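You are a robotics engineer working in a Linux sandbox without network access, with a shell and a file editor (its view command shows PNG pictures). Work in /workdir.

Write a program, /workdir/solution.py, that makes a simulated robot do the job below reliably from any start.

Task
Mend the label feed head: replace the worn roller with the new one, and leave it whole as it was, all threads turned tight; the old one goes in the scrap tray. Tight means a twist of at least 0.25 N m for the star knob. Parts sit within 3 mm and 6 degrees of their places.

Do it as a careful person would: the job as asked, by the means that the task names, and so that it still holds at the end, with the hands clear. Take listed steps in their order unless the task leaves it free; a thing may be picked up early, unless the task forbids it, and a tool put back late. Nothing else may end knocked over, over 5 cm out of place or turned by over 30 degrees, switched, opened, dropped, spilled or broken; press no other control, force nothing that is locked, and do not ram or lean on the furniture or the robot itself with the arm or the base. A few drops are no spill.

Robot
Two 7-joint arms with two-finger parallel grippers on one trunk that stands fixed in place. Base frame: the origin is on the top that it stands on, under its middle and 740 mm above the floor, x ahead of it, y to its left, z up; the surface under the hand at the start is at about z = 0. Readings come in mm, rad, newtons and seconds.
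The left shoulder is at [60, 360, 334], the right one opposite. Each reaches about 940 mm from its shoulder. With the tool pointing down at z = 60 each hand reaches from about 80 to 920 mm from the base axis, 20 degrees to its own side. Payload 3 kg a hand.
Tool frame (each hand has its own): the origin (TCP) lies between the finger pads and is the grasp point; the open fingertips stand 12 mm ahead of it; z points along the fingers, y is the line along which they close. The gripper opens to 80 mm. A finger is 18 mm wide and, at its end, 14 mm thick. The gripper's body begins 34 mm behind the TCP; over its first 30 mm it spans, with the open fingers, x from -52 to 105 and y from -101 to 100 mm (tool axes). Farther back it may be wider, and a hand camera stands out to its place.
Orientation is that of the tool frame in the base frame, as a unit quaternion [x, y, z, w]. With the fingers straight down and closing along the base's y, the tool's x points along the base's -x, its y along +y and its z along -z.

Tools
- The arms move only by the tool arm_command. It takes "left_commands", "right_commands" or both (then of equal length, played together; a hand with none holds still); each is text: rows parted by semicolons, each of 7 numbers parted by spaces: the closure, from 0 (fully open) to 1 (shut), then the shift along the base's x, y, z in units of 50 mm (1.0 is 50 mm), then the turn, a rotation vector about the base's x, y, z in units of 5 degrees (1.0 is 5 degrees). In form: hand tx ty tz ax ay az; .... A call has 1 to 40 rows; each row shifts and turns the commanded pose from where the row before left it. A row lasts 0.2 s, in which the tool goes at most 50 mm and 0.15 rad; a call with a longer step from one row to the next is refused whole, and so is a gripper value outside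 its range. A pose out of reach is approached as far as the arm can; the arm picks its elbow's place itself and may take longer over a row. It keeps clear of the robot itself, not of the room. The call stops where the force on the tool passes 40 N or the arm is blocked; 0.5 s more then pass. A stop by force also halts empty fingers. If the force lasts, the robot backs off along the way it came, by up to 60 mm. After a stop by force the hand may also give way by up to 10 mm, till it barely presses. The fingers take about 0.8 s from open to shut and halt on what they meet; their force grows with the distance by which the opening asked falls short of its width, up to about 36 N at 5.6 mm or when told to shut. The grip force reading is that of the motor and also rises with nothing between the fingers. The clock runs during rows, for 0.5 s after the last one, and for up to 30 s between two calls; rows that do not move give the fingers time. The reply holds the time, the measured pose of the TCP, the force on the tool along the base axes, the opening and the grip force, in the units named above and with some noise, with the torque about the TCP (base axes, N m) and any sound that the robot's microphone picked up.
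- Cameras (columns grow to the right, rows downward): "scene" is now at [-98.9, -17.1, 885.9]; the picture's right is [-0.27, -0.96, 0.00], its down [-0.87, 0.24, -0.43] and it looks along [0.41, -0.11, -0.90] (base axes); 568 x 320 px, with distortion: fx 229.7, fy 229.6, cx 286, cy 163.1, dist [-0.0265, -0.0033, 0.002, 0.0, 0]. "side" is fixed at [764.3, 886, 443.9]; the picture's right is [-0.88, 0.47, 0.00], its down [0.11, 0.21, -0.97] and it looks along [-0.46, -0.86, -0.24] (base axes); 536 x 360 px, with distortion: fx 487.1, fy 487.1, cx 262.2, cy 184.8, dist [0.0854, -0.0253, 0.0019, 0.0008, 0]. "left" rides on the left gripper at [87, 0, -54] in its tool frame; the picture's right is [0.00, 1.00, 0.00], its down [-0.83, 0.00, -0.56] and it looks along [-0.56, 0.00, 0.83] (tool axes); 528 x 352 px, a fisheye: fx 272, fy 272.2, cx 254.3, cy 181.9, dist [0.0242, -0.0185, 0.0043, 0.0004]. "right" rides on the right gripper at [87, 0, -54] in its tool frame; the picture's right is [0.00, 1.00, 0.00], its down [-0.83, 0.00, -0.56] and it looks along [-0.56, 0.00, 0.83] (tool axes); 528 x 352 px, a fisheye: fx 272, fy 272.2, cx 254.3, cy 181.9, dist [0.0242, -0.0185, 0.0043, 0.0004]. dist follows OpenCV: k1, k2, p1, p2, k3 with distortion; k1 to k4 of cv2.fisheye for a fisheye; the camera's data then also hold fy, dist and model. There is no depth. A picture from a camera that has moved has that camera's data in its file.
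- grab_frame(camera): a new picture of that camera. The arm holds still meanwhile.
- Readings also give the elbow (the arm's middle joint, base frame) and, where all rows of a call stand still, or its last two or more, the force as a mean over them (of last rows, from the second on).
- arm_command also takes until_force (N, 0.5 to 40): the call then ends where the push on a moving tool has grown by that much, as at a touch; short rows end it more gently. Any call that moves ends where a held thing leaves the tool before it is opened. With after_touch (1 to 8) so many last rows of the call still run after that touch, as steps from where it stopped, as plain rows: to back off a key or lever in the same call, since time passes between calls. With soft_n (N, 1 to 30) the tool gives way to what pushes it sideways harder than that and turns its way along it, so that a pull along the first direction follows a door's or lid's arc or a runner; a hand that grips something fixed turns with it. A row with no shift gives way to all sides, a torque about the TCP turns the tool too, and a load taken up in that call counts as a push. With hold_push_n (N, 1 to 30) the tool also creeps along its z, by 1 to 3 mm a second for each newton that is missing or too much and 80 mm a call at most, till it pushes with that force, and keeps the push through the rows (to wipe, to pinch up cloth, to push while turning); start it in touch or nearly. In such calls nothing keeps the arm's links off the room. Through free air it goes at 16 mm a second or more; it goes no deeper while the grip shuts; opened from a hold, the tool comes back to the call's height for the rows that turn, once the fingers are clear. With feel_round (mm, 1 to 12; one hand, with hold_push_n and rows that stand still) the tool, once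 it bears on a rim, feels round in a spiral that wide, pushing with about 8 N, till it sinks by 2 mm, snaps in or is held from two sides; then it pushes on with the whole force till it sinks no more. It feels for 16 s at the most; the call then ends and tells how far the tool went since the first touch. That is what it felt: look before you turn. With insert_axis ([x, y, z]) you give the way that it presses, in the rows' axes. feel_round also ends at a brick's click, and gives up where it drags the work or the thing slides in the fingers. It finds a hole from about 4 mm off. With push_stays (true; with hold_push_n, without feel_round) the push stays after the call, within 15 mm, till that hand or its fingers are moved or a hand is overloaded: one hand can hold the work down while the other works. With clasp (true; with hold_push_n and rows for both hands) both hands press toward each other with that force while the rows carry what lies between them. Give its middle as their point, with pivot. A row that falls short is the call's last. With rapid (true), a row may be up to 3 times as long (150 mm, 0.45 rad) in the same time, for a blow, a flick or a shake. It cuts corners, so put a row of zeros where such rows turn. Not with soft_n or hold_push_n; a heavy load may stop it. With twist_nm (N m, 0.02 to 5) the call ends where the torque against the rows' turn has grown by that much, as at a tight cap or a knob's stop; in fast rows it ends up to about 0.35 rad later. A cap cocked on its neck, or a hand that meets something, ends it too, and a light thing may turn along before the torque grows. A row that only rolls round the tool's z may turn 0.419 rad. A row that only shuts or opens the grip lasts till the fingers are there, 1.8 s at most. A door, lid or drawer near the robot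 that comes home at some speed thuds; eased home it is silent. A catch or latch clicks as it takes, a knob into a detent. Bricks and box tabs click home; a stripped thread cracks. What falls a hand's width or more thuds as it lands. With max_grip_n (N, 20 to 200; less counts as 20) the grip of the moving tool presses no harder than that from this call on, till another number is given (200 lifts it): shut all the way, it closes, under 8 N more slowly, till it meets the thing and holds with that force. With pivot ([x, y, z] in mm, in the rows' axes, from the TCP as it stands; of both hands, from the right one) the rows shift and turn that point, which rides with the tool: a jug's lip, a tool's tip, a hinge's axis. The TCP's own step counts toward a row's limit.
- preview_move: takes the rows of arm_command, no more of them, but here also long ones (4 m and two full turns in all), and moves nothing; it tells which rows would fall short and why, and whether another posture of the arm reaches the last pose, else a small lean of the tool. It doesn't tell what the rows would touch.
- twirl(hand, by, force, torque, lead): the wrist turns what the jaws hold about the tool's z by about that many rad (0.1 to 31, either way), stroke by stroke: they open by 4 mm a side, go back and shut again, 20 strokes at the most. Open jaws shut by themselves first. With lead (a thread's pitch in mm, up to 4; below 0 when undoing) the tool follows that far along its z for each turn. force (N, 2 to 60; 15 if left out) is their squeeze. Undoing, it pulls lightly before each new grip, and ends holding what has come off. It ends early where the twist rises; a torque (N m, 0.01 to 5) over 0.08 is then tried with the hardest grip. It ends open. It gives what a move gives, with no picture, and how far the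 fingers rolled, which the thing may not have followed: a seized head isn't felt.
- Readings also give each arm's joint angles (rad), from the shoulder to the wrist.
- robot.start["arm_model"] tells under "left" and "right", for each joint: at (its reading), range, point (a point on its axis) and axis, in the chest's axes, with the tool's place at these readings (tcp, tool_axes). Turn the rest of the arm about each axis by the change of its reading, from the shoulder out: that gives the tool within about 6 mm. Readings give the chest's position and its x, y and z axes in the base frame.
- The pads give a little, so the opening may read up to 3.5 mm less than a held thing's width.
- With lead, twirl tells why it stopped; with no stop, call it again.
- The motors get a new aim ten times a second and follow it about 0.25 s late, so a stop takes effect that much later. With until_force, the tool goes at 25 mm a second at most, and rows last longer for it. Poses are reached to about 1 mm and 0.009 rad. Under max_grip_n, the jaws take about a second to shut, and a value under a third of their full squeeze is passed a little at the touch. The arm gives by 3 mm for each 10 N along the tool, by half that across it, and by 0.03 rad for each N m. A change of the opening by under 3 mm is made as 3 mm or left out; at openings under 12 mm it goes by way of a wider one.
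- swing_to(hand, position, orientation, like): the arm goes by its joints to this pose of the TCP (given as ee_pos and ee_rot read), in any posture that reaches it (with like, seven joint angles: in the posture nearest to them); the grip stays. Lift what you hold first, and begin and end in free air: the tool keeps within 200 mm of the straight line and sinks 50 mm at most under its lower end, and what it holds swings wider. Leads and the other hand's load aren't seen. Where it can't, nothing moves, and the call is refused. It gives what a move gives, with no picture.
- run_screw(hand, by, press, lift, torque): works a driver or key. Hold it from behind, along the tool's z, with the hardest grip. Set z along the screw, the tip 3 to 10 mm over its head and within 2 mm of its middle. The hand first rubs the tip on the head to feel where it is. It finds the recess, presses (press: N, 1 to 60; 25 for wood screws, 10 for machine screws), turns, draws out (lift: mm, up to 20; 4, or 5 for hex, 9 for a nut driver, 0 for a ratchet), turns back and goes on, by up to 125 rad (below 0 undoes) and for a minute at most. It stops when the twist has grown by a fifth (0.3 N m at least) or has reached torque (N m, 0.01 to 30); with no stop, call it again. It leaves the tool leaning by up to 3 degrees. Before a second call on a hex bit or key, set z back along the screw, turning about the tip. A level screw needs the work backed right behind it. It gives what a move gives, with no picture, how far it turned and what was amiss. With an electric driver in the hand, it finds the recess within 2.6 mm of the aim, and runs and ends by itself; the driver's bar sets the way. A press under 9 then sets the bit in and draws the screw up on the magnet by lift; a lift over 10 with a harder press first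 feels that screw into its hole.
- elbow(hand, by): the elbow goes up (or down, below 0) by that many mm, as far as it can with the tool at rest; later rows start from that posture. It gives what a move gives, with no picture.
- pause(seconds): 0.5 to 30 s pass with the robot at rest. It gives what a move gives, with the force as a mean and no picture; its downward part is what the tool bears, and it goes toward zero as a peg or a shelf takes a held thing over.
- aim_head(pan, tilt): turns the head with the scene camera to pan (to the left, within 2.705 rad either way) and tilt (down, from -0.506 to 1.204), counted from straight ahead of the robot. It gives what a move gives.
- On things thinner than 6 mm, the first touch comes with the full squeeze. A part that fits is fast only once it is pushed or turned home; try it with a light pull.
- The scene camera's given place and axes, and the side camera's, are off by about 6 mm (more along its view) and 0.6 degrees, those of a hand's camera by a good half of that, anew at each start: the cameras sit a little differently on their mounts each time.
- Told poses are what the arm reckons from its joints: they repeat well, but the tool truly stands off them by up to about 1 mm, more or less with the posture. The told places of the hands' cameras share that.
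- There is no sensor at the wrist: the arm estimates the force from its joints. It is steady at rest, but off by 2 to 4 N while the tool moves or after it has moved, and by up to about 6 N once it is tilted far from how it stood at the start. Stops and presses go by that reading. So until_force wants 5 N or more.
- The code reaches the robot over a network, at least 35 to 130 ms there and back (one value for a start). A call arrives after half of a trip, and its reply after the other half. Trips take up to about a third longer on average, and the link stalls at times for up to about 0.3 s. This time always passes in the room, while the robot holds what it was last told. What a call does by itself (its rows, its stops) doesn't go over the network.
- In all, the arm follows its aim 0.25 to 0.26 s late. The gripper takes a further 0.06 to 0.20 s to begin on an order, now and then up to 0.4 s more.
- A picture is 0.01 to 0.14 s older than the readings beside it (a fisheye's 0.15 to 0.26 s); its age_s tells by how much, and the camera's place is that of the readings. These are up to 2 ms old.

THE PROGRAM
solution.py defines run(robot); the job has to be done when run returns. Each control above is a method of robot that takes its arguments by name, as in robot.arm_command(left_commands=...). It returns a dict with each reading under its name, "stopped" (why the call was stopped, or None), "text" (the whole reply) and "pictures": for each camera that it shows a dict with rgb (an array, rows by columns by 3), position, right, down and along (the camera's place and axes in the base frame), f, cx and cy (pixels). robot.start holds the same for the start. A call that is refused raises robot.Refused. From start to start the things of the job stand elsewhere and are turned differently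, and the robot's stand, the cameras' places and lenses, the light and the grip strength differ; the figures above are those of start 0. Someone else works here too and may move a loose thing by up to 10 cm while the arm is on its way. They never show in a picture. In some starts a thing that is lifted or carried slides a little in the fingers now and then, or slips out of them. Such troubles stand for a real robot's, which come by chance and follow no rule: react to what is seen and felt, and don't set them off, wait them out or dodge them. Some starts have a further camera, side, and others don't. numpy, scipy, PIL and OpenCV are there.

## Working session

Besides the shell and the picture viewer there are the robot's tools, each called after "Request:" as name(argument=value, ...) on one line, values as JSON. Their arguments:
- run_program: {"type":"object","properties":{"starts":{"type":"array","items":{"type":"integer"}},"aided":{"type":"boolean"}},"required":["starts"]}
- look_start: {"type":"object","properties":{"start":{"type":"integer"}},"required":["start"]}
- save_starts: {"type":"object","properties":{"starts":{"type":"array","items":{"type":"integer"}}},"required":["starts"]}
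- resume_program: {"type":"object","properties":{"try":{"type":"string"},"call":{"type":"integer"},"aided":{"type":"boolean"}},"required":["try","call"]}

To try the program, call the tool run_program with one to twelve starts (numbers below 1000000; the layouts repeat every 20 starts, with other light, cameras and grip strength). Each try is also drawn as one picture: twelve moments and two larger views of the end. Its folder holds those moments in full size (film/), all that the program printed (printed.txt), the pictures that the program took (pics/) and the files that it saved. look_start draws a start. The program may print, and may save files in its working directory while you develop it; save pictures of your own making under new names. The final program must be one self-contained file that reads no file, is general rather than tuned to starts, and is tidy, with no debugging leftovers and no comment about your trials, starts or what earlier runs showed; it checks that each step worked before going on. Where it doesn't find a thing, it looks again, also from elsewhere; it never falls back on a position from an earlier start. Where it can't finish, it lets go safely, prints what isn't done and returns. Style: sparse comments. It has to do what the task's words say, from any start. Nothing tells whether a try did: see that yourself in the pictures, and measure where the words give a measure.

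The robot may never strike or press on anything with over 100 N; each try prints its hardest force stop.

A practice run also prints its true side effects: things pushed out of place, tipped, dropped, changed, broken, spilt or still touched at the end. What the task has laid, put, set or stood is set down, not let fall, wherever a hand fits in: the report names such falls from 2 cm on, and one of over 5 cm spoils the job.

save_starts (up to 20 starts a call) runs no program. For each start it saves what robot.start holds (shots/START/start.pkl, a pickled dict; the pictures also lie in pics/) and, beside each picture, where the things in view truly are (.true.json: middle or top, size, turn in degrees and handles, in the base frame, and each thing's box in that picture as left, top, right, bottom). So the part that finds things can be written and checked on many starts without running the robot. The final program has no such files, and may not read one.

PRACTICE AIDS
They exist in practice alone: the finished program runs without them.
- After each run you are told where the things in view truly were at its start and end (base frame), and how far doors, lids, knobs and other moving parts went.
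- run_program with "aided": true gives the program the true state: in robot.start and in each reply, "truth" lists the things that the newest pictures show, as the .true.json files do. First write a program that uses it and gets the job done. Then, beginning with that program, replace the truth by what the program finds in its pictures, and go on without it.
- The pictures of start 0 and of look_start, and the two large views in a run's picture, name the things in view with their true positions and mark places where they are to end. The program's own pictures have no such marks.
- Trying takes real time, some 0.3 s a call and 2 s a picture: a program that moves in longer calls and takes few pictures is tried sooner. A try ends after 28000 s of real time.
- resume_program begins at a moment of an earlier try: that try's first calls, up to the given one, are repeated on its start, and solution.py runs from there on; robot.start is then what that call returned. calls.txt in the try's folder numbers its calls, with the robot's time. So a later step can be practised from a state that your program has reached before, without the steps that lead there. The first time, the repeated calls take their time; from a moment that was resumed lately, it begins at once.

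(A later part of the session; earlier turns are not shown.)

```bash
cd /workdir && wc -l src/*.py && cat tmp/lg.sh && ls | head -50
```

```text
  124 src/a_geometry.py
  151 src/b_vision.py
   96 src/c_parts.py
  164 src/d_finding.py
  223 src/e_arm.py
  152 src/f_room.py
  256 src/g_handling.py
  291 src/h_job.py
 1457 total
#!/bin/bash
# usage: lg.sh run [from-pattern] [n]
grep -v '^      t=' runs/$1/log.txt | grep -v '^    travel\|> withdraw\|stance\|> set_down\|> lay_aside' | awk -v p="${2:-dropping}" '$0~p{f=1} f' | sed 's/ | true/ |T/; s/Trying again: //; s/  */ /g' | cut -c1-${4:-150} | uniq | head -${3:-24}
build.py
debug_tail.py
lib0.py
lib1.py
mont.py
pics
rect.py
runs
shots
solution.py
src
start0
t1.py
t2.py
tmp
```

```bash
cd /workdir && cat src/a_geometry.py src/c_parts.py src/e_arm.py
```

```text
"""Replaces the worn roller of the label feed head and puts the head together again."""
from itertools import combinations, islice, product

import cv2
import numpy as np
from scipy.spatial import cKDTree
from scipy.spatial.transform import Rotation

UP = np.array([0.0, 0.0, 1.0])


def frame(at=(0, 0, 0), yaw=0.0, rot=None):
    T = np.eye(4)
    T[:3, :3] = Rotation.from_euler('z', yaw, degrees=True).as_matrix() if rot is None else rot
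    T[:3, 3] = at
    return T


def turn(degrees):
    return Rotation.from_rotvec(degrees, degrees=True).as_matrix()


def nudge(v):
    return frame(v[:3], rot=turn(v[3:6]))


def apply(T, P):
    return np.asarray(P, float) @ T[:3, :3].T + T[:3, 3]


def inverse(T):
    return frame(-T[:3, :3].T @ T[:3, 3], rot=T[:3, :3].T)


def raised(T, by):
    return frame((0, 0, by)) @ T


def at_level(T, z):
    return raised(T, z - T[2, 3])


def apart(A, B):
    return np.linalg.norm(A[:2, 3] - B[:2, 3])


def heading(v):
    return np.degrees(np.arctan2(v[1], v[0]))


def lean(T):
    return np.degrees(np.arccos(np.clip(T[2, 2], -1, 1)))


def wrap(angle, period=360.0):
    return (angle + period / 2) % period - period / 2


def unit(v):
    return v / (np.linalg.norm(v, axis=-1, keepdims=True) + 1e-9)


def ring(radius, x=0.0, y=0.0, n=48):
    a = np.arange(n) * 2 * np.pi / n
    r = radius(a) if callable(radius) else radius
    return np.stack([x + r * np.cos(a), y + r * np.sin(a)], 1)


def polygon(corners, step=3.0):
    corners = np.array(corners, float)
    sides = zip(corners, np.roll(corners, -1, 0))
    return np.vstack([np.linspace(a, b, max(2, int(np.linalg.norm(b - a) / step)), endpoint=False) for a, b in sides])


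def rectangle(x0, x1, y0, y1, step=3.0):
    return polygon([(x0, y0), (x1, y0), (x1, y1), (x0, y1)], step)


def at_height(xy, z):
    return np.column_stack([xy, np.full(len(xy), float(z))])


class Prism:
    """An outline drawn out from z0 to z1; with z0 == z1, a mark on an upward face."""

    def __init__(self, outline, z0, z1, colour=None, at=None):
        self.outline, self.z0, self.z1, self.colour = outline, z0, z1, colour
        self.at = np.eye(4) if at is None else at
        ahead, behind = np.roll(outline, -1, 0) - outline, outline - np.roll(outline, 1, 0)
        self.tangent = unit(unit(ahead) + unit(behind))
        self.normal = self.tangent[:, ::-1] * (1, -1)
        self.smooth = np.sum(unit(ahead) * unit(behind), 1) > 0.8

    def placed(self, T):
        return Prism(self.outline, self.z0, self.z1, self.colour, T @ self.at)

    def levels(self, step=12.0):
        heights = np.linspace(self.z0, self.z1, 2 + int((self.z1 - self.z0) / step))
        return apply(self.at, np.array([at_height(self.outline, z) for z in heights]))

    def contour(self, eye):
        """Points of the silhouette seen from eye, with tangents and outward directions."""
        eye = apply(inverse(self.at), eye)
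        normal, tangent = at_height(self.normal, 0), at_height(self.tangent, 0)
        facing = np.sum(self.normal * (eye[:2] - self.outline), 1)
        if self.z0 == self.z1:
            keep = self.smooth & (eye[2] > self.z1)
            parts = [(at_height(self.outline, self.z1)[keep], tangent[keep], normal[keep])]
        else:
            parts = []
            for z, way, seen in ((self.z1, 1, eye[2] > self.z1), (self.z0, -1, eye[2] < self.z0)):
                keep = self.smooth & ((facing > 0) != seen)
                parts.append((at_height(self.outline, z)[keep], tangent[keep], normal[keep] + way * UP))
            heights = np.arange(self.z0 + 2, self.z1 - 1, 2.5)
            following = np.roll(facing, -1)
            for i in np.flatnonzero((facing * following < 0) & self.smooth & np.roll(self.smooth, -1)):
                share = facing[i] / (facing[i] - following[i])
                xy = self.outline[i] * (1 - share) + self.outline[(i + 1) % len(facing)] * share
                ones = np.ones((len(heights), 1))
                parts.append((np.column_stack([ones * xy, heights]), ones * UP, ones * normal[i]))
        P, T, N = (np.vstack(column) for column in zip(*parts))
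        return apply(self.at, P), T @ self.at[:3, :3].T, N @ self.at[:3, :3].T


class Part:
    """A loose part. Its shapes stand on z = 0 and repeat every period degrees about z; 0 means round.

    The fingers close along its y, with the tool's origin at the height grip; a slanting grip turns about core.
    """

    def __init__(self, name, colour, shapes, period, core=0, grip=0, width=0):
        self.name, self.colour, self.shapes, self.period = name, colour, shapes, period
        self.core, self.grip, self.width, self.long = core, grip, width, period == 180
        self.points = np.vstack([shape.levels().reshape(-1, 3) for shape in shapes if shape.z1 > shape.z0])
        self.height = self.points[:, 2].max()
        self.middle = np.array([0, 0, self.height / 2])
        self.flip = frame(2 * self.middle, rot=turn((0, 180, 0)))
        self.pose, self.last_place, self.facing = None, None, frame()
        self.seat, self.pin_top, self.seated = None, None, False

    def patch(self, view, T):
        """The pixels that show the part's own colour."""
        body = self.shapes[0]
        from_below = apply(inverse(T), view.pose[:3, 3])[2] < body.z0
        in_front = [shape for shape in self.shapes if from_below and shape.z1 <= body.z0]
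        return view.cover([body], T) & (1 - view.cover(in_front, T))

    def heights(self, T):
        return apply(T, self.points)[:, 2]

    def lies(self, T):
        """Whether a round part or a knob is on its side."""
        return not self.long and 8 < lean(T) < 172

    def lose(self):
        if self.pose is not None:
            self.pose, self.last_place, self.seated = None, apply(self.pose, self.middle), False


def mark(outline, z, colour):
    return Prism(outline, z, z, colour)


def roller(name, colour, hub):
    ends = [mark(ring(9, n=32), 56, hub), mark(ring(4.3, n=24), 56, 'dark')]
    return Part(name, colour, [Prism(ring(20), 0.8, 55.2, colour), Prism(ring(9, n=8), 0, 56), *ends], 0, 44, 50, 39.4)


def knob(name):
    star = ring(lambda a: 16.75 + 1.85 * np.cos(6 * a), n=72)
    foot = mark(ring(9, n=32), 0, 'yellow').placed(frame(rot=turn((180, 0, 0))))
    return Part(name, 'orange', [Prism(star, 10.6, 22.6, 'warm'), Prism(ring(9, n=16), 0, 10.6), foot], 60, 16.6, 19.5, 31.4)


def collar():
    return Part('collar', 'yellow', [Prism(ring(12), 0, 12, 'yellow'), mark(ring(4.3, n=24), 12, 'dark')], 0, 6, 14, 21.6)


ARROW = mark(polygon([(39.7, -2.8), (47.1, -14.4), (54.4, -2.8)], 1.5), 8, 'light')


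def bridge():
    holes = [mark(ring(4.5, x, n=20), 8, 'dark') for x in (-POST, DRIVE, SHAFT, POST)]
    holes += [hole.placed(frame(8 * UP, rot=turn((180, 0, 0)))) for hole in holes]
    return Part('bridge', 'blue', [Prism(rectangle(-98, 98, -16, 16), 0, 8, 'blue'), ARROW, *holes], 180, 4, 14, 31.6)


TRAY_FLOOR = 4.0


def tray():
    return Part('scrap tray', 'yellow', [Prism(rectangle(-75, 75, -60, 60), 0, 38, 'yellow')], 180)


# The feed head, in its own axes: x along the bridge, y toward its back.
POST, DRIVE, SHAFT = 78.0, -20.5, 16.5
PLATE_TOP, ROLLER_SEAT, ROLLER_TOP, BRIDGE_SEAT, SHAFT_TOP, KNOB_SEAT, STUD_TOP = 26.0, 29.0, 85.0, 98.0, 105.0, 106.0, 117.0
PITCH = 1.25
HEAD_SCREWS = [Prism(ring(3.7, x, y, 16), 26.5, 29, 'dark') for x in (-115, 115) for y in (-55, 55)]
HEAD_BASE = [Prism(rectangle(-132, 132, -63, 63, 8), 0, PLATE_TOP), Prism(rectangle(-152, 152, -11, 11, 8), 0, 10)]
HEAD_BODY = [Prism(rectangle(-112, -43, -58, -43, 8), 0, 80), Prism(ring(6, 59, 47, 8), 0, 90), Prism(ring(16, DRIVE, n=16), 0, 97),
             *(Prism(ring(4, x, n=8), 0, SHAFT_TOP) for x in (DRIVE, SHAFT)),
             *(Prism(ring(r, x, n=8), 0, top) for x in (-POST, POST) for r, top in ((8, BRIDGE_SEAT), (4, STUD_TOP)))]

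# The hand, in the tool's axes.
DOWN = frame(rot=np.diag([-1.0, 1.0, -1.0]))
MOUNT = frame((87, 0, -54), rot=turn((0, -34.22, 0)) @ turn((0, 0, 90)))


def fingers(opening):
    side = np.array([(0, 12), (0, -7), (8, -7), (17, -16), (17, -45), (30, -45), (30, -16), (15, -2), (14, 12)], float)
    return [Prism(polygon(side + (opening / 2, 0), 8), -9, 9, at=frame(rot=np.array([[0, 0, s], [s, 0, 0], [0, 1, 0]])))
            for s in (1, -1)]


def hand_boxes(opening):
    """The room that the hand takes up, as lowest and highest corners."""
    pad = opening / 2 + 14
    return [((-9, -pad, -7), (9, pad, 12)), ((-10, -pad - 16, -45), (10, pad + 16, -7)),
            ((-36, -102, -110), (36, 102, -34)), ((-52, -25, -110), (105, 25, -34)), ((-46, -46, -280), (46, 46, -110))]
class Mishap(Exception):
    """A step went wrong and may be tried again."""


class Blocked(Mishap):
    """An arm could not get where it was to go."""


class Unfinished(Exception):
    """The job can't go on."""


def tool_pose(at, yaw, tilt=(0, 0)):
    return frame(at, rot=turn((*tilt, 0)) @ turn((0, 0, yaw))) @ DOWN


class Link:
    """The robot with its latest readings."""

    def __init__(self, robot):
        self.robot, self.reading = robot, robot.start

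    def call(self, control, **arguments):
        self.reading = getattr(self.robot, control)(**arguments)
        return self.reading

    def picture(self, camera):
        return self.robot.grab_frame(camera=camera)['pictures'][camera]


class Arm:
    NEAR, FAR, TWIST, HIGH = 275, 770, 150, 420

    def __init__(self, link, hand):
        self.link, self.hand = link, hand
        self.side = 1 if hand == 'left' else -1
        self.shoulder = np.array(link.robot.start['arm_model'][hand]['point'][0][:2], float)
        self.mount, self.calibrated = MOUNT, False
        self.opening, self.parked = 80.0, False
        self.held, self.hold = None, None

    def read(self, name):
        return np.array(self.link.reading[f'{self.hand}_{name}'], float)

    @property
    def pose(self):
        return frame(self.read('ee_pos'), rot=Rotation.from_quat(self.read('ee_rot')).as_matrix())

    @property
    def base(self):
        return frame((*self.shoulder, 0), -self.side * np.degrees(self.read('joint angles')[0]))

    def radius(self, T):
        return np.linalg.norm(T[:2, 3] - self.shoulder)

    def bearing(self, T):
        return heading(T[:2, 3] - self.shoulder)

    def strain(self, T):
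        """How far a place is from the middle of the arm's range."""
        return abs(self.radius(T) - (self.NEAR + self.FAR) / 2)

    def easy_yaw(self, T):
        """The yaw at which the wrist is in the middle of its range."""
        return self.bearing(T) - 45 * self.side

    def polar(self, bearing, radius, z, twist=0):
        at = frame((*self.shoulder, z), bearing) @ frame((radius, 0, 0))
        return tool_pose(at[:3, 3], self.easy_yaw(at) + twist)

    def angles(self, T):
        R = (T @ DOWN)[:3, :3]
        x, y, z, w = Rotation.from_matrix(R).as_quat()
        yaw = self.easy_yaw(T) + wrap(np.degrees(2 * np.arctan2(z, w)) - self.easy_yaw(T))
        return np.array([yaw, *Rotation.from_matrix(R @ turn((0, 0, -yaw))).as_rotvec(degrees=True)[:2]])

    def twist(self, T):
        return self.angles(T)[0] - self.easy_yaw(T)

    def likely(self, T):
        return self.NEAR <= self.radius(T) <= self.FAR and abs(self.twist(T)) <= self.TWIST

    def path(self, poses, step, degrees):
        """Poses in small steps from the present one through the given ones."""
        path = [self.pose]
        for goal in poses:
            a, b = (np.append(T[:3, 3], self.angles(T)) for T in (path[-1], goal))
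            n = 1 + int(max(np.linalg.norm((b - a)[:3]) / step, np.linalg.norm((b - a)[3:]) / degrees))
            path += [tool_pose(p[:3], p[3], p[4:]) for p in np.linspace(a, b, n + 1)[1:]]
        return path

    def row(self, shift=(0, 0, 0), degrees=(0, 0, 0)):
        numbers = (1 - self.opening / 80, *np.divide(shift, 50), *np.divide(degrees, 5))
        return ' '.join(f'{number:.5f}' for number in numbers)

    def rows(self, poses, step=42, degrees=8):
        path = self.path(poses, step, degrees)
        return [self.row(b[:3, 3] - a[:3, 3], Rotation.from_matrix(b[:3, :3] @ a[:3, :3].T).as_rotvec(degrees=True))
                for a, b in zip(path, path[1:])]

    def preview(self, *poses):
        rows = self.rows(poses, 150, 40)[:40]
        return self.link.robot.preview_move(**{f'{self.hand}_commands': ';'.join(rows)})['text']

    def send(self, rows, **limits):
        """Plays rows; tells whether one of the limits ended them."""
        for first in range(0, len(rows), 40):
            reply = self.link.call('arm_command', **{f'{self.hand}_commands': ';'.join(rows[first:first + 40])}, **limits)
            if reply['stopped'] and self.held:
                self.link.call('pause', seconds=0.5)
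            self.check_hold()
            if reply['stopped'] and limits:
                return True
            if reply['stopped'] or 'out of reach' in reply['text']:
                raise Blocked(f"the {self.hand} arm was held up: {reply['stopped'] or 'out of reach'}")
        return False

    def empty(self, part):
        return self.read('gripper_width') < (4 if part.long else max(0.4 * part.width, 9))

    def release_opening(self):
        return max(self.held.width, self.read('gripper_width')) + 22

    def check_hold(self):
        part = self.held
        if part:
            part.pose = self.pose @ self.hold
            if self.empty(part):
                self.held = None
                if apart(part.pose, part.seat) < 4 and part.pose[2, 3] < part.pin_top + 3:
                    part.pose, part.seated = part.seat, True
                else:
                    part.lose()
                raise Mishap(f'the {part.name} slipped out of the fingers')

    def go(self, *poses, step=None, **limits):
        return self.send(self.rows(poses, step or (20 if self.held else 42)) + [self.row()] * 2, **limits)

    def swing(self, bearing, radius):
        """Swings round high above the bench, with the elbow upright."""
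        start = self.bearing(self.pose)
        for on_way in np.linspace(start, bearing, 2 + int(abs(bearing - start) / 50))[1:]:
            goal = self.polar(on_way, radius, self.HIGH)
            posture = [-self.side * np.radians(on_way), 0, 0, 2, 0, 1.4, -np.pi / 4]
            self.link.call('swing_to', hand=self.hand, position=goal[:3, 3].tolist(), like=posture,
                           orientation=Rotation.from_matrix(goal[:3, :3]).as_quat().tolist())

    def align(self, goal, within=0.35):
        for _ in range(3):
            error = inverse(goal) @ self.pose
            turned = np.degrees(Rotation.from_matrix(error[:3, :3]).magnitude())
            if np.linalg.norm(error[:2, 3]) < within and abs(error[2, 3]) < 1 and turned < within:
                return
            self.go(goal, step=20)

    def lift(self, by, force):
        """Moves straight up, or down below 0; tells whether it met that force."""
        n = 1 + int(by / 4 if by > 0 else -by / 2)
        return self.send([self.row((0, 0, by / n))] * n + [self.row()], until_force=force)

    def spin(self, degrees, rise=0.0, **limits):
        n = 1 + int(abs(degrees) / 22)
        return self.send([self.row((0, 0, rise / n), (0, 0, degrees / n))] * n + [self.row()], **limits)

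    def open(self, opening):
        self.held, self.opening = None, min(opening, 80.0)
        self.send([self.row()] * 2)

    def shut(self, part):
        self.opening = 0.0
        self.send([self.row()] * 3)
        if self.empty(part):
            self.open(part.width + 20)
            self.go(raised(self.pose, 30))
            part.lose()
            raise Mishap(f'the fingers missed the {part.name}')
        if not part.period and part.pose[:3, 2] @ self.pose[:3, 2] > 0:
            part.pose = part.pose @ part.flip
        self.held, self.hold = part, inverse(self.pose) @ part.pose

    def view(self):
        picture = self.link.picture(self.hand)
        tool = frame(self.read('ee_pos'), rot=(camera_pose(picture) @ inverse(MOUNT))[:3, :3])
        view = View(picture, tool @ self.mount)
        view.tool = tool
        view.hidden = view.cover(fingers(self.read('gripper_width') + (5 if self.held else 0)), tool)
        if not self.held:
            view.hidden = cv2.dilate(view.hidden, np.ones((3, 3) if self.calibrated else (15, 15), np.uint8))
        return view

    def measure_hold(self):
        """Finds how the held part lies between the fingers."""
        if not self.calibrated:
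            return
        view, part = self.view(), self.held
        before = inverse(self.mount) @ DOWN
        after = DOWN @ self.hold
        spread = (4, 1, 4, 0.7, 6, 1.5 if part.period else 0.01)

        def attempt(x, z, pitch):
            start = nudge((x, 0, z, 0, pitch, 0)) @ after
            v, share = fit(lambda v: [(view, shape, before @ nudge(v) @ start) for shape in part.shapes if shape.colour], spread)
            return share, DOWN @ nudge(v) @ start

        share, hold = attempt(0, 0, 0)
        if share < 0.66:
            others = [attempt(x, z, pitch) for x in (-6, 0, 6) for z in (-7, -3, 2) for pitch in (-14, 0, 14)]
            share, hold = best([(share + 0.05, hold), *others])
        if share > 0.45:
            self.hold = hold
            part.pose = self.pose @ hold

    def boxes(self, opening=None):
        boxes = hand_boxes(opening or max(self.opening, self.read('gripper_width')))
        if self.held:
            points = apply(self.hold, self.held.points)
            boxes.append((points.min(0), points.max(0)))
        return np.array(boxes, float)

    def awkward(self):
        """Whether the held part lies too far off its usual place in the fingers."""
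        off = DOWN @ self.hold @ frame(self.held.grip * UP)
        return lean(off) > 5 or np.linalg.norm(off[:3, 3]) > 7 or abs(self.read('gripper_width') - self.held.width) > 4.5
```

```bash
cd /workdir && cat src/f_room.py src/g_handling.py
```

```text
TRUNK = [Prism(ring(58, n=24), 0, 90), Prism(rectangle(-150, 74, -27, 27, 12), 90, 115),
         Prism(rectangle(-120, 25, -25, 25, 12), 115, 500)]
ARM_BASE = [Prism(ring(85, n=32), 0, 40), Prism(ring(68, n=32), 40, 140), Prism(ring(56, n=24), 140, 280),
            Prism(ring(50, n=32) * (1, 2.1), 290, 380)]


def gap(points, tool, boxes):
    """The least distance from points to boxes that ride with the tool; below 0 where a point is inside."""
    Q = apply(inverse(tool), points)
    Q = Q[(np.abs(Q[:, :2]) < 210).all(1)]
    outside = np.abs(Q[:, None] - boxes.mean(1)) - (boxes[:, 1] - boxes[:, 0]) / 2
    return (np.linalg.norm(np.maximum(outside, 0), axis=2) + np.minimum(outside.max(2), 0)).min(initial=60)


def lowest(tool, boxes):
    """The height of the lowest corner of boxes that ride with the tool."""
    return tool[2, 3] + (boxes * tool[2, :3]).min(1).sum(1).min()


class Workplace:
    """What stands where, and how the arms get about among it."""

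    def __init__(self, robot):
        self.link = Link(robot)
        self.arms = [Arm(self.link, hand) for hand in ('left', 'right')]
        self.knobs = [knob('first star knob'), knob('second star knob')]
        self.bridge, self.collar, self.tray = bridge(), collar(), tray()
        self.worn, self.new = roller('worn roller', 'dark', 'light'), roller('new roller', 'red', 'grey')
        self.parts = [*self.knobs, self.bridge, self.collar, self.tray, self.worn, self.new]
        self.head, self.bench, self.scene_error = None, None, np.zeros(3)
        self.bumps = []

    def other(self, arm):
        return self.arms[arm is self.arms[0]]

    def obstacles(self, arm, but=None):
        shapes = TRUNK + [shape.placed(self.other(arm).base) for shape in ARM_BASE]
        if self.head is not None:
            shapes += [shape.placed(self.head) for shape in HEAD_BASE + HEAD_BODY]
        points = [shape.levels().reshape(-1, 3) for shape in shapes]
        points += [apply(p.pose, p.points) for p in self.parts if p.pose is not None and p not in (but, arm.held)]
        leaflet = self.bench.leaning if self.bench else np.zeros((0, 3))
        if but:
            leaflet = leaflet[np.linalg.norm(leaflet - apply(but.pose, but.middle), axis=1) > 60]
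        return np.vstack([leaflet, *points, *self.bumps])

    def routes(self, arm, goal):
        """Ways to the goal, the low and straight ones first."""
        start = arm.pose
        line = goal[:3, 3] - start[:3, 3]
        angles = (arm.angles(start) + arm.angles(goal)) / 2
        low = max(start[2, 3], goal[2, 3])
        for z in [low] + [z for z in (130, 155, 180, 205, 260, 340, 400) if z > low + 8]:
            for aside in (0, 60, -60, 140, -140):
                at = start[:3, 3] + line / 2 + aside * unit(np.cross(UP, line))
                middle = at_level(tool_pose(at, angles[0], angles[1:]), z)
                yield [at_level(start, z), middle, at_level(goal, z), goal]
                if z > goal[2, 3] + 20:
                    yield [at_level(start, z), middle, goal]
                if z > start[2, 3] + 20:
                    yield [raised(start, 10), middle, at_level(goal, z), goal]

    def route(self, arm, goal, *onward):
        """A clear way that the arm can go to the goal, and on from there."""
        points, boxes = self.obstacles(arm), arm.boxes()
        ends = [(T[:3, 3], gap(points, T, boxes) - 2) for T in (arm.pose, goal)]
        inner = min(Arm.NEAR, arm.radius(arm.pose) - 5, arm.radius(goal) - 5)

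        def clear(T, room):
            room = min(room, *(least + 0.01 * room * np.linalg.norm(T[:3, 3] - end) for end, least in ends))
            return arm.radius(T) > inner and gap(points, T, boxes) >= room

        ways = (way for room in (15, 4) for way in self.routes(arm, goal) if all(clear(T, room) for T in arm.path(way, 20, 15)))
        for way in islice(ways, 8):
            verdict = arm.preview(*way, *onward)
            if 'fall short' not in verdict:
                return way
            if 'no clear posture' in verdict:
                break
        return None

    def travel(self, arm, choices):
        """Goes to the first pose of the first choice whose poses can all be reached, and returns that choice."""
        for choice in choices:
            if arm.parked:
                self.park(self.other(arm))
                arm.parked = False
                arm.swing(np.clip(arm.bearing(choice[0]), -55, 55), 430)
            way = self.route(arm, *choice)
            if way:
                arm.go(*way)
                return choice
        raise Blocked(f'the {arm.hand} arm finds no clear way')

    def ranked(self, arm, tools, opening, but=None, count=5, room=-5):
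        """The most comfortable of some tool poses; a pin right between the fingers is not in their way."""
        points, boxes = self.obstacles(arm, but), np.array(hand_boxes(opening), float)
        rated = [(gap(points[np.hypot(*(points[:, :2] - T[:2, 3]).T) > 8], T, boxes), T)
                 for T in tools if arm.likely(T) and lowest(T, boxes) > -0.5]
        rated.sort(key=lambda item: 0.04 * abs(arm.twist(item[1])) - min(item[0], 25))
        return [T for clearance, T in rated if clearance > room][:count]

    def bump(self, points):
        """Notes that something was felt at these points."""
        self.bumps += [point + at_height(ring(8, n=8), 0) for point in points]

    def back_off(self, arm):
        """A short move out of a tight place: up, or else toward the middle of the bench."""
        x, y, z = arm.pose[:3, 3]
        for shift in (min(80, Arm.HIGH - z) * UP, 50 * unit(np.array([400 - x, -y, 0]))):
            if 'fall short' not in arm.preview(frame(shift) @ arm.pose):
                arm.go(frame(shift) @ arm.pose, until_force=10)
                return

    def park(self, arm):
        """Points the arm out to its side, where it leaves the most room for the other one."""
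        if not arm.parked:
            bearings = (np.clip(arm.side * arm.bearing(arm.pose), -20, 60), 20, 45)
            try:
                self.travel(arm, [[arm.polar(arm.side * bearing, 430, Arm.HIGH)] for bearing in bearings])
            except Blocked:
                self.back_off(arm)
                raise
            arm.swing(90 * arm.side, 490)
            arm.parked = True

    def overview(self, pan=0.0):
        for arm in self.arms:
            self.park(arm)
        self.link.call('aim_head', pan=pan, tilt=1.1)
        picture = self.link.picture('scene')
        return View(picture, frame(self.scene_error) @ camera_pose(picture))

    def free_spots(self, part, arms):
        """Poses on the bare bench for a part, within reach of the arms; roomy ones near the head come first."""
        cells = self.bench.cells[::4, ::4].reshape(-1, 3)
        radii = {arm: np.linalg.norm(cells[:, :2] - arm.shoulder, axis=1) for arm in self.arms}
        stretch = np.max([np.abs(radii[arm] - 515) for arm in arms], axis=0)
        cramped = sum(np.maximum(beyond, 0) for beyond in (
            stretch - 180, 230 - np.linalg.norm(cells, axis=1), *(310 - radius for radius in radii.values())))
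        usable = (cells[:, 0] > 110) & (stretch < 225)
        cells, cramped = cells[usable], cramped[usable]
        others = np.vstack([apply(p.pose, p.points) for p in self.parts if p.pose is not None and p is not part])
        others = cKDTree(np.vstack([others, self.bench.leaning])[:, :2])
        axis = np.outer(np.linspace(-85, 85, 7) if part.long else [0], (1, 0, 0))
        spots = []
        for yaw in heading(self.head[:3, 0]) + np.array((0, -30, 30, -60, 60) if part.long else (0,)):
            line = cells[:, None] + apply(frame(yaw=yaw), axis)
            room = np.minimum(self.bench.room_at(line), others.query(line[..., :2])[0] - 10).min(1)
            cost = np.linalg.norm(cells - self.head[:3, 3], axis=1) + 4 * cramped + np.interp(room, (25, 45, 75), (1000, 120, 0))
            spots += [(cost[i], frame(cells[i], yaw)) for i in np.flatnonzero(room > 25)]
        return [pose for _, pose in sorted(spots, key=lambda item: item[0])]
def turns(part):
    """The turns about its axis that leave a part the same; the bridge goes on one way round only."""
    return [frame(yaw=yaw) for yaw in range(0, 360, {0: 10, 60: 60, 180: 360}[part.period])]


def grip_frames(part):
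    """Frames at a part's core, with y along a line for the fingers to close on and z toward its top."""
    frames = [part.pose @ part.facing @ T for T in turns(part) if not part.long or lean(part.pose) < 45]
    if part.lies(part.pose):
        ends = [part.pose] + ([] if part.period else [part.pose @ part.flip])
        frames = [T @ frame(yaw=heading(T[2]) + yaw) for T in ends for yaw in (0, 180)]
    return [T @ frame(part.core * UP) for T in frames]


def off_centre(T, x, roll):
    return T @ nudge((x, 0, 0, roll, 0, 0))


def makeshift_frames(part):
    """Frames for grips that only serve to get a part out of a tight place."""
    if part.long:
        return [off_centre(part.pose @ frame(part.core * UP, yaw), x, roll) for yaw in (0, 180) for x in (-88, -65, -45, 45, 65, 88)
                for roll in (0, 90, -90, 180) if roll < 180 or x < -50]
    return [frame(apply(part.pose, part.core * UP), yaw) for yaw in range(0, 360, 15)]


def hover(part, tool, top=None):
    """The tool above a grip, with the fingertips clear of the part."""
    return at_level(tool, (top or part.heights(part.pose).max()) + 28)


class Handler(Workplace):
    """Finds loose parts, picks them up and sets them down."""

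    def look_down(self, arm, place, heights, twist):
        """A view from above a place or, if the arm can't get there, from nearer the middle of the bench."""
        looks = []
        for shift in (0, 70, 140):
            at = frame(place + shift * unit((400, 0, place[2]) - place))
            radius = np.clip(arm.radius(at), Arm.NEAR + 15, Arm.FAR - 25)
            looks += [[arm.polar(arm.bearing(at), radius, place[2] + height, twist)] for height in heights]
        self.travel(arm, looks)
        return arm.view()

    def calibrate_on(self, arm, part):
        views = [self.look_down(arm, apply(part.pose, part.middle), (85, 140), twist) for twist in (-80, 80)]
        share, pose, correction = calibrate(views, part.shapes, part.pose)
        if share > 0.55:
            part.pose, arm.mount, arm.calibrated = pose, arm.mount @ correction, True

    def without_others(self, view, part):
        for other in self.parts:
            if other is not part and other.pose is not None and not (other is self.tray and part.colour != 'yellow'):
                view.hide(other.shapes, other.pose)
        if part.colour == 'dark':
            view.hide(HEAD_BODY, self.head)
            view.hide(TRUNK[:2], frame())
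        return view

    def plausible(self, part, pose):
        others = [p.pose for p in self.parts if p is not part and p.pose is not None and p.colour == part.colour]
        return (all(apart(pose, other) > 20 for other in others) and apart(pose, self.head) < 600
                and min(arm.strain(pose) for arm in self.arms) < 290 and not self.bench.behind_leaflet(pose[:3, 3]))

    def in_tray(self, point, margin):
        return self.tray.pose is not None and all(np.abs(apply(inverse(self.tray.pose), point)[:2]) + margin < (75, 60))

    def grounded(self, part, pose, within):
        """The pose on the bench, the tray's floor or the head's plate, if that is what the part lies on."""
        middle = apply(pose, part.middle)
        on_plate = all(np.abs(apply(inverse(self.head), middle)[:2]) < (125, 65))
        floor = PLATE_TOP if on_plate else TRAY_FLOOR if self.in_tray(middle, 0) else 0
        above = part.heights(pose).min() - floor
        return raised(pose, -above) if above < within else pose

    def sight(self, arm, part):
        """Checks a part's pose with the hand camera, and follows it if it was moved; loses it if it isn't seen."""
        view = arm.view()
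        if arm.held:
            view.hide(arm.held.shapes, view.tool @ arm.hold)
        for guess in [part.pose] + (patches(view, part)[:4] if lean(part.pose) < 1 else []):
            flips = (0, 180) if part is self.bridge else (0,)
            share, pose = best(settle_flat(view, part, guess @ frame(yaw=flip), arm.calibrated) for flip in flips)
            if share > (0.6 if part.width and lean(pose) < 1 else 0.45) and self.plausible(part, pose):
                part.pose = pose
                return True
        part.lose()
        return False

    def nearest_arm(self, place):
        strains = {arm: max(arm.strain(frame(place)), 230) + arm.parked - 40 * arm.calibrated for arm in self.arms}
        return min(self.arms, key=strains.get)

    def lookouts(self, place):
        """Views for a search: round the place, with the scene camera, then over the whole bench."""
        for twist in (-90, 90):
            yield self.look_down(self.nearest_arm(place), place * (1, 1, 0), (260, 200), twist)
        for pan in (0.0, 0.4, -0.4):
            yield self.overview(pan)
        for place in np.array([(380, y, 0) for y in (-350, 0, 350)], float):
            for twist in (-90, 90):
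                yield self.look_down(self.nearest_arm(place), place, (330,), twist)

    def search(self, part):
        """Finds a part that has fallen or was moved, whichever way up it lies."""
        tried = []
        for view in self.lookouts(part.last_place):
            poses = [pose for pose in patches(self.without_others(view, part), part, (0.25, 3)) if self.plausible(part, pose)]
            poses = [pose for pose in poses if all(apart(pose, other) > 30 for other in tried)]
            if poses:
                tried.append(min(poses, key=lambda pose: apart(pose, frame(part.last_place))))
                if self.examine(part, apply(tried[-1], part.middle)):
                    return
        raise Mishap(f'the {part.name} is not in sight')

    def examine(self, part, place):
        """Looks at a place from three sides, and again if the part shows some way off; tells whether it is there."""
        for _ in range(2):
            arm, aim = self.nearest_arm(place), place
            try:
                views = [self.look_down(arm, aim, (130, 180, 230), twist) for twist in (110, 0, -110)]
            except Blocked:
                return False
            place, views = triangulate([self.without_others(view, part) for view in views], part, aim)
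            if place is None:
                return False
            if np.linalg.norm(place - aim) < 45:
                break
        pose = locate(views, part, place, arm.calibrated)
        if pose is None:
            return False
        part.seated = part.seat is not None and apart(pose, part.seat) < 3 and lean(pose) < 1
        part.pose = part.seat if part.seated else self.grounded(part, pose, 4.5 if arm.calibrated else 9)
        return True

    def grips(self, arm, part, frames, slants):
        """Tool poses for taking a part, the least slanting first."""
        boxes, floor = np.array(hand_boxes(arm.opening), float), part.heights(part.pose).min()
        for slant in slants:
            tools = []
            for T, way in product(frames, {slant, -slant}):
                tool = T @ nudge((0, 0, 0, 0, way, 0)) @ frame((part.grip - part.core) * UP) @ DOWN
                short = max(floor + 0.9 - lowest(tool, boxes), 0)
                if short < 9 and lean(tool @ DOWN) < 55:
                    tools.append(raised(tool, short))
            yield from self.ranked(arm, tools, arm.opening, part, count=3, room=-5 if part.seated else 1.5)

    def approach(self, arm, part):
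        """Brings the open hand above a part and returns the grip: the usual one if there is room, else any."""
        widest = part.width if part.long else 2 * np.linalg.norm(part.points - part.middle, axis=1).max()
        for opening, frames, slants in ((part.width + 26, grip_frames(part), [0]),
                                        (part.width + 14, grip_frames(part), range(0, 136, 15)),
                                        (widest + 10, makeshift_frames(part), range(0, 46, 15))):
            arm.open(opening)
            try:
                return self.travel(arm, ([hover(part, T), T] for T in self.grips(arm, part, frames, slants)))[1]
            except Blocked:
                continue
        raise Blocked(f'the {arm.hand} hand can not get at the {part.name}')

    def grasp(self, arm, part, tool):
        if arm.go(tool, step=4, until_force=10) and arm.pose[2, 3] > tool[2, 3] + 2.5:
            self.bump(apply(arm.pose, [(0, side * (arm.opening / 2 + 12), 10) for side in (1, -1)]))
            arm.go(raised(arm.pose, 30))
            part.lose()
            raise Mishap(f'the fingers met something on their way to the {part.name}')
        arm.align(tool, 0.6)
        arm.shut(part)

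    def pick(self, arm, part):
        for _ in range(5):
            if not arm.calibrated:
                self.calibrate_on(arm, part)
            tool = self.approach(arm, part)
            before = part.pose
            if not self.sight(arm, part):
                raise Mishap(f'the {part.name} is not where it was')
            axis, period = (2, 360) if part.lies(before) else (0, part.period)
            turned = wrap(heading(part.pose[:3, axis]) - heading(before[:3, axis]), period) if period else 0
            if apart(part.pose, before) < 6 and abs(turned) < 8:
                tool = frame(part.pose[:3, 3], turned) @ frame(-before[:3, 3]) @ tool
                arm.go(raised(hover(part, tool), -8))
                self.grasp(arm, part, tool)
                arm.go(raised(arm.pose, 25), step=12)
                return
        raise Mishap(f'the {part.name} could not be picked up')

    def stance(self, arm):
        """The held part on the bench, as upright as the hand allows without touching the bench itself."""
        part, boxes = arm.held, np.array(hand_boxes(arm.release_opening()), float)
        options = []
        for slant in range(-60, 61):
            T = nudge((0, 0, 0, 0, slant, 0)) @ DOWN @ arm.hold
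            T = frame(yaw=-heading(T[:3, 0])) @ T
            if part.long and 45 < lean(T) < 135:
                T = frame(rot=turn((22 * np.sign(T[1, 2]), 0, 0))) @ T  # From its edge, it then sinks down face up.
            T = frame((*-apply(T, part.middle)[:2], -part.heights(T).min())) @ T
            short = max(2 + min(abs(slant) / 10, 2) - lowest(T @ inverse(arm.hold), boxes), 0)
            if short < 9:
                options.append((-lean(T) - apply(T, part.middle)[2] - 0.2 * abs(slant) - 0.3 * short, raised(T, short)))
        if not options:
            raise Mishap(f'the {part.name} can not be set down as it is held')
        return best(options)[1]

    def set_down(self, arm, part, goal):
        """Lowers the held part to the goal, which it is above, and lets go."""
        arm.measure_hold()
        arm.go(raised(goal @ inverse(arm.hold), 6), step=15)
        arm.lift(-7, 6)
        if part.pose[2, 3] > goal[2, 3] + 4.5:
            self.bump([part.pose[:3, 3]])
            arm.go(raised(arm.pose, 25))
            raise Mishap(f'something lies in the way of the {part.name}')
        arm.open(arm.release_opening())
        part.pose = goal
        arm.go(hover(part, arm.pose), step=20)

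    def hand_over(self, giver, taker):
        """Passes the bridge, held near one end, to the other hand, which takes it a quarter turn nearer its top."""
        part = giver.held
        middle = frame(part.middle, 0 if inverse(giver.hold)[0, 3] > 0 else 180)
        held = inverse(giver.hold @ middle)
        roll = 90 * round(heading((-held[2, 2], held[1, 2])) / 90)
        quarter = -90 * np.sign(roll)
        between = giver.hold @ off_centre(middle, 0, roll + quarter / 2)
        self.travel(giver, [[nudge((x, 0, 270, 0, -10, 0)) @ frame(yaw=90 * giver.side) @ inverse(between)] for x in (420, 460, 380)])
        giver.measure_hold()
        taker.open(part.width + 16)
        if taker.parked:
            taker.parked = False
            taker.swing(0, 430)
        grip = part.pose @ off_centre(middle, max(held[0, 3] - 145, -85), roll + quarter) @ frame(8 * UP) @ DOWN
        self.travel(taker, [[grip @ frame(-50 * UP), grip]])
        taker.go(grip, step=4, until_force=10)
        taker.shut(part)
        giver.open(60)
        giver.go(giver.pose @ frame(-50 * UP))
        self.park(giver)

    def lay_aside(self, arm, part, arms):
        arm.measure_hold()
        stance = self.stance(arm)
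        choices = []
        for spot in self.free_spots(part, arms)[:400]:
            if len(choices) < 6 and all(apart(spot, tool @ arm.hold) > 30 for _, tool in choices):
                tools = [spot @ T @ stance @ inverse(arm.hold) for T in turns(part)]
                choices += [[raised(T, 30), T] for T in self.ranked(arm, tools, part.width + 26, count=1, room=15)]
        _, tool = self.travel(arm, choices)
        self.set_down(arm, part, tool @ arm.hold)
        if lean(stance) > 6:
            part.lose()
        else:
            part.pose = frame((*part.pose[:2, 3], 0), heading(part.pose[:3, 0]))
            self.sight(arm, part)
        if part.pose is None:
            self.search(part)
```

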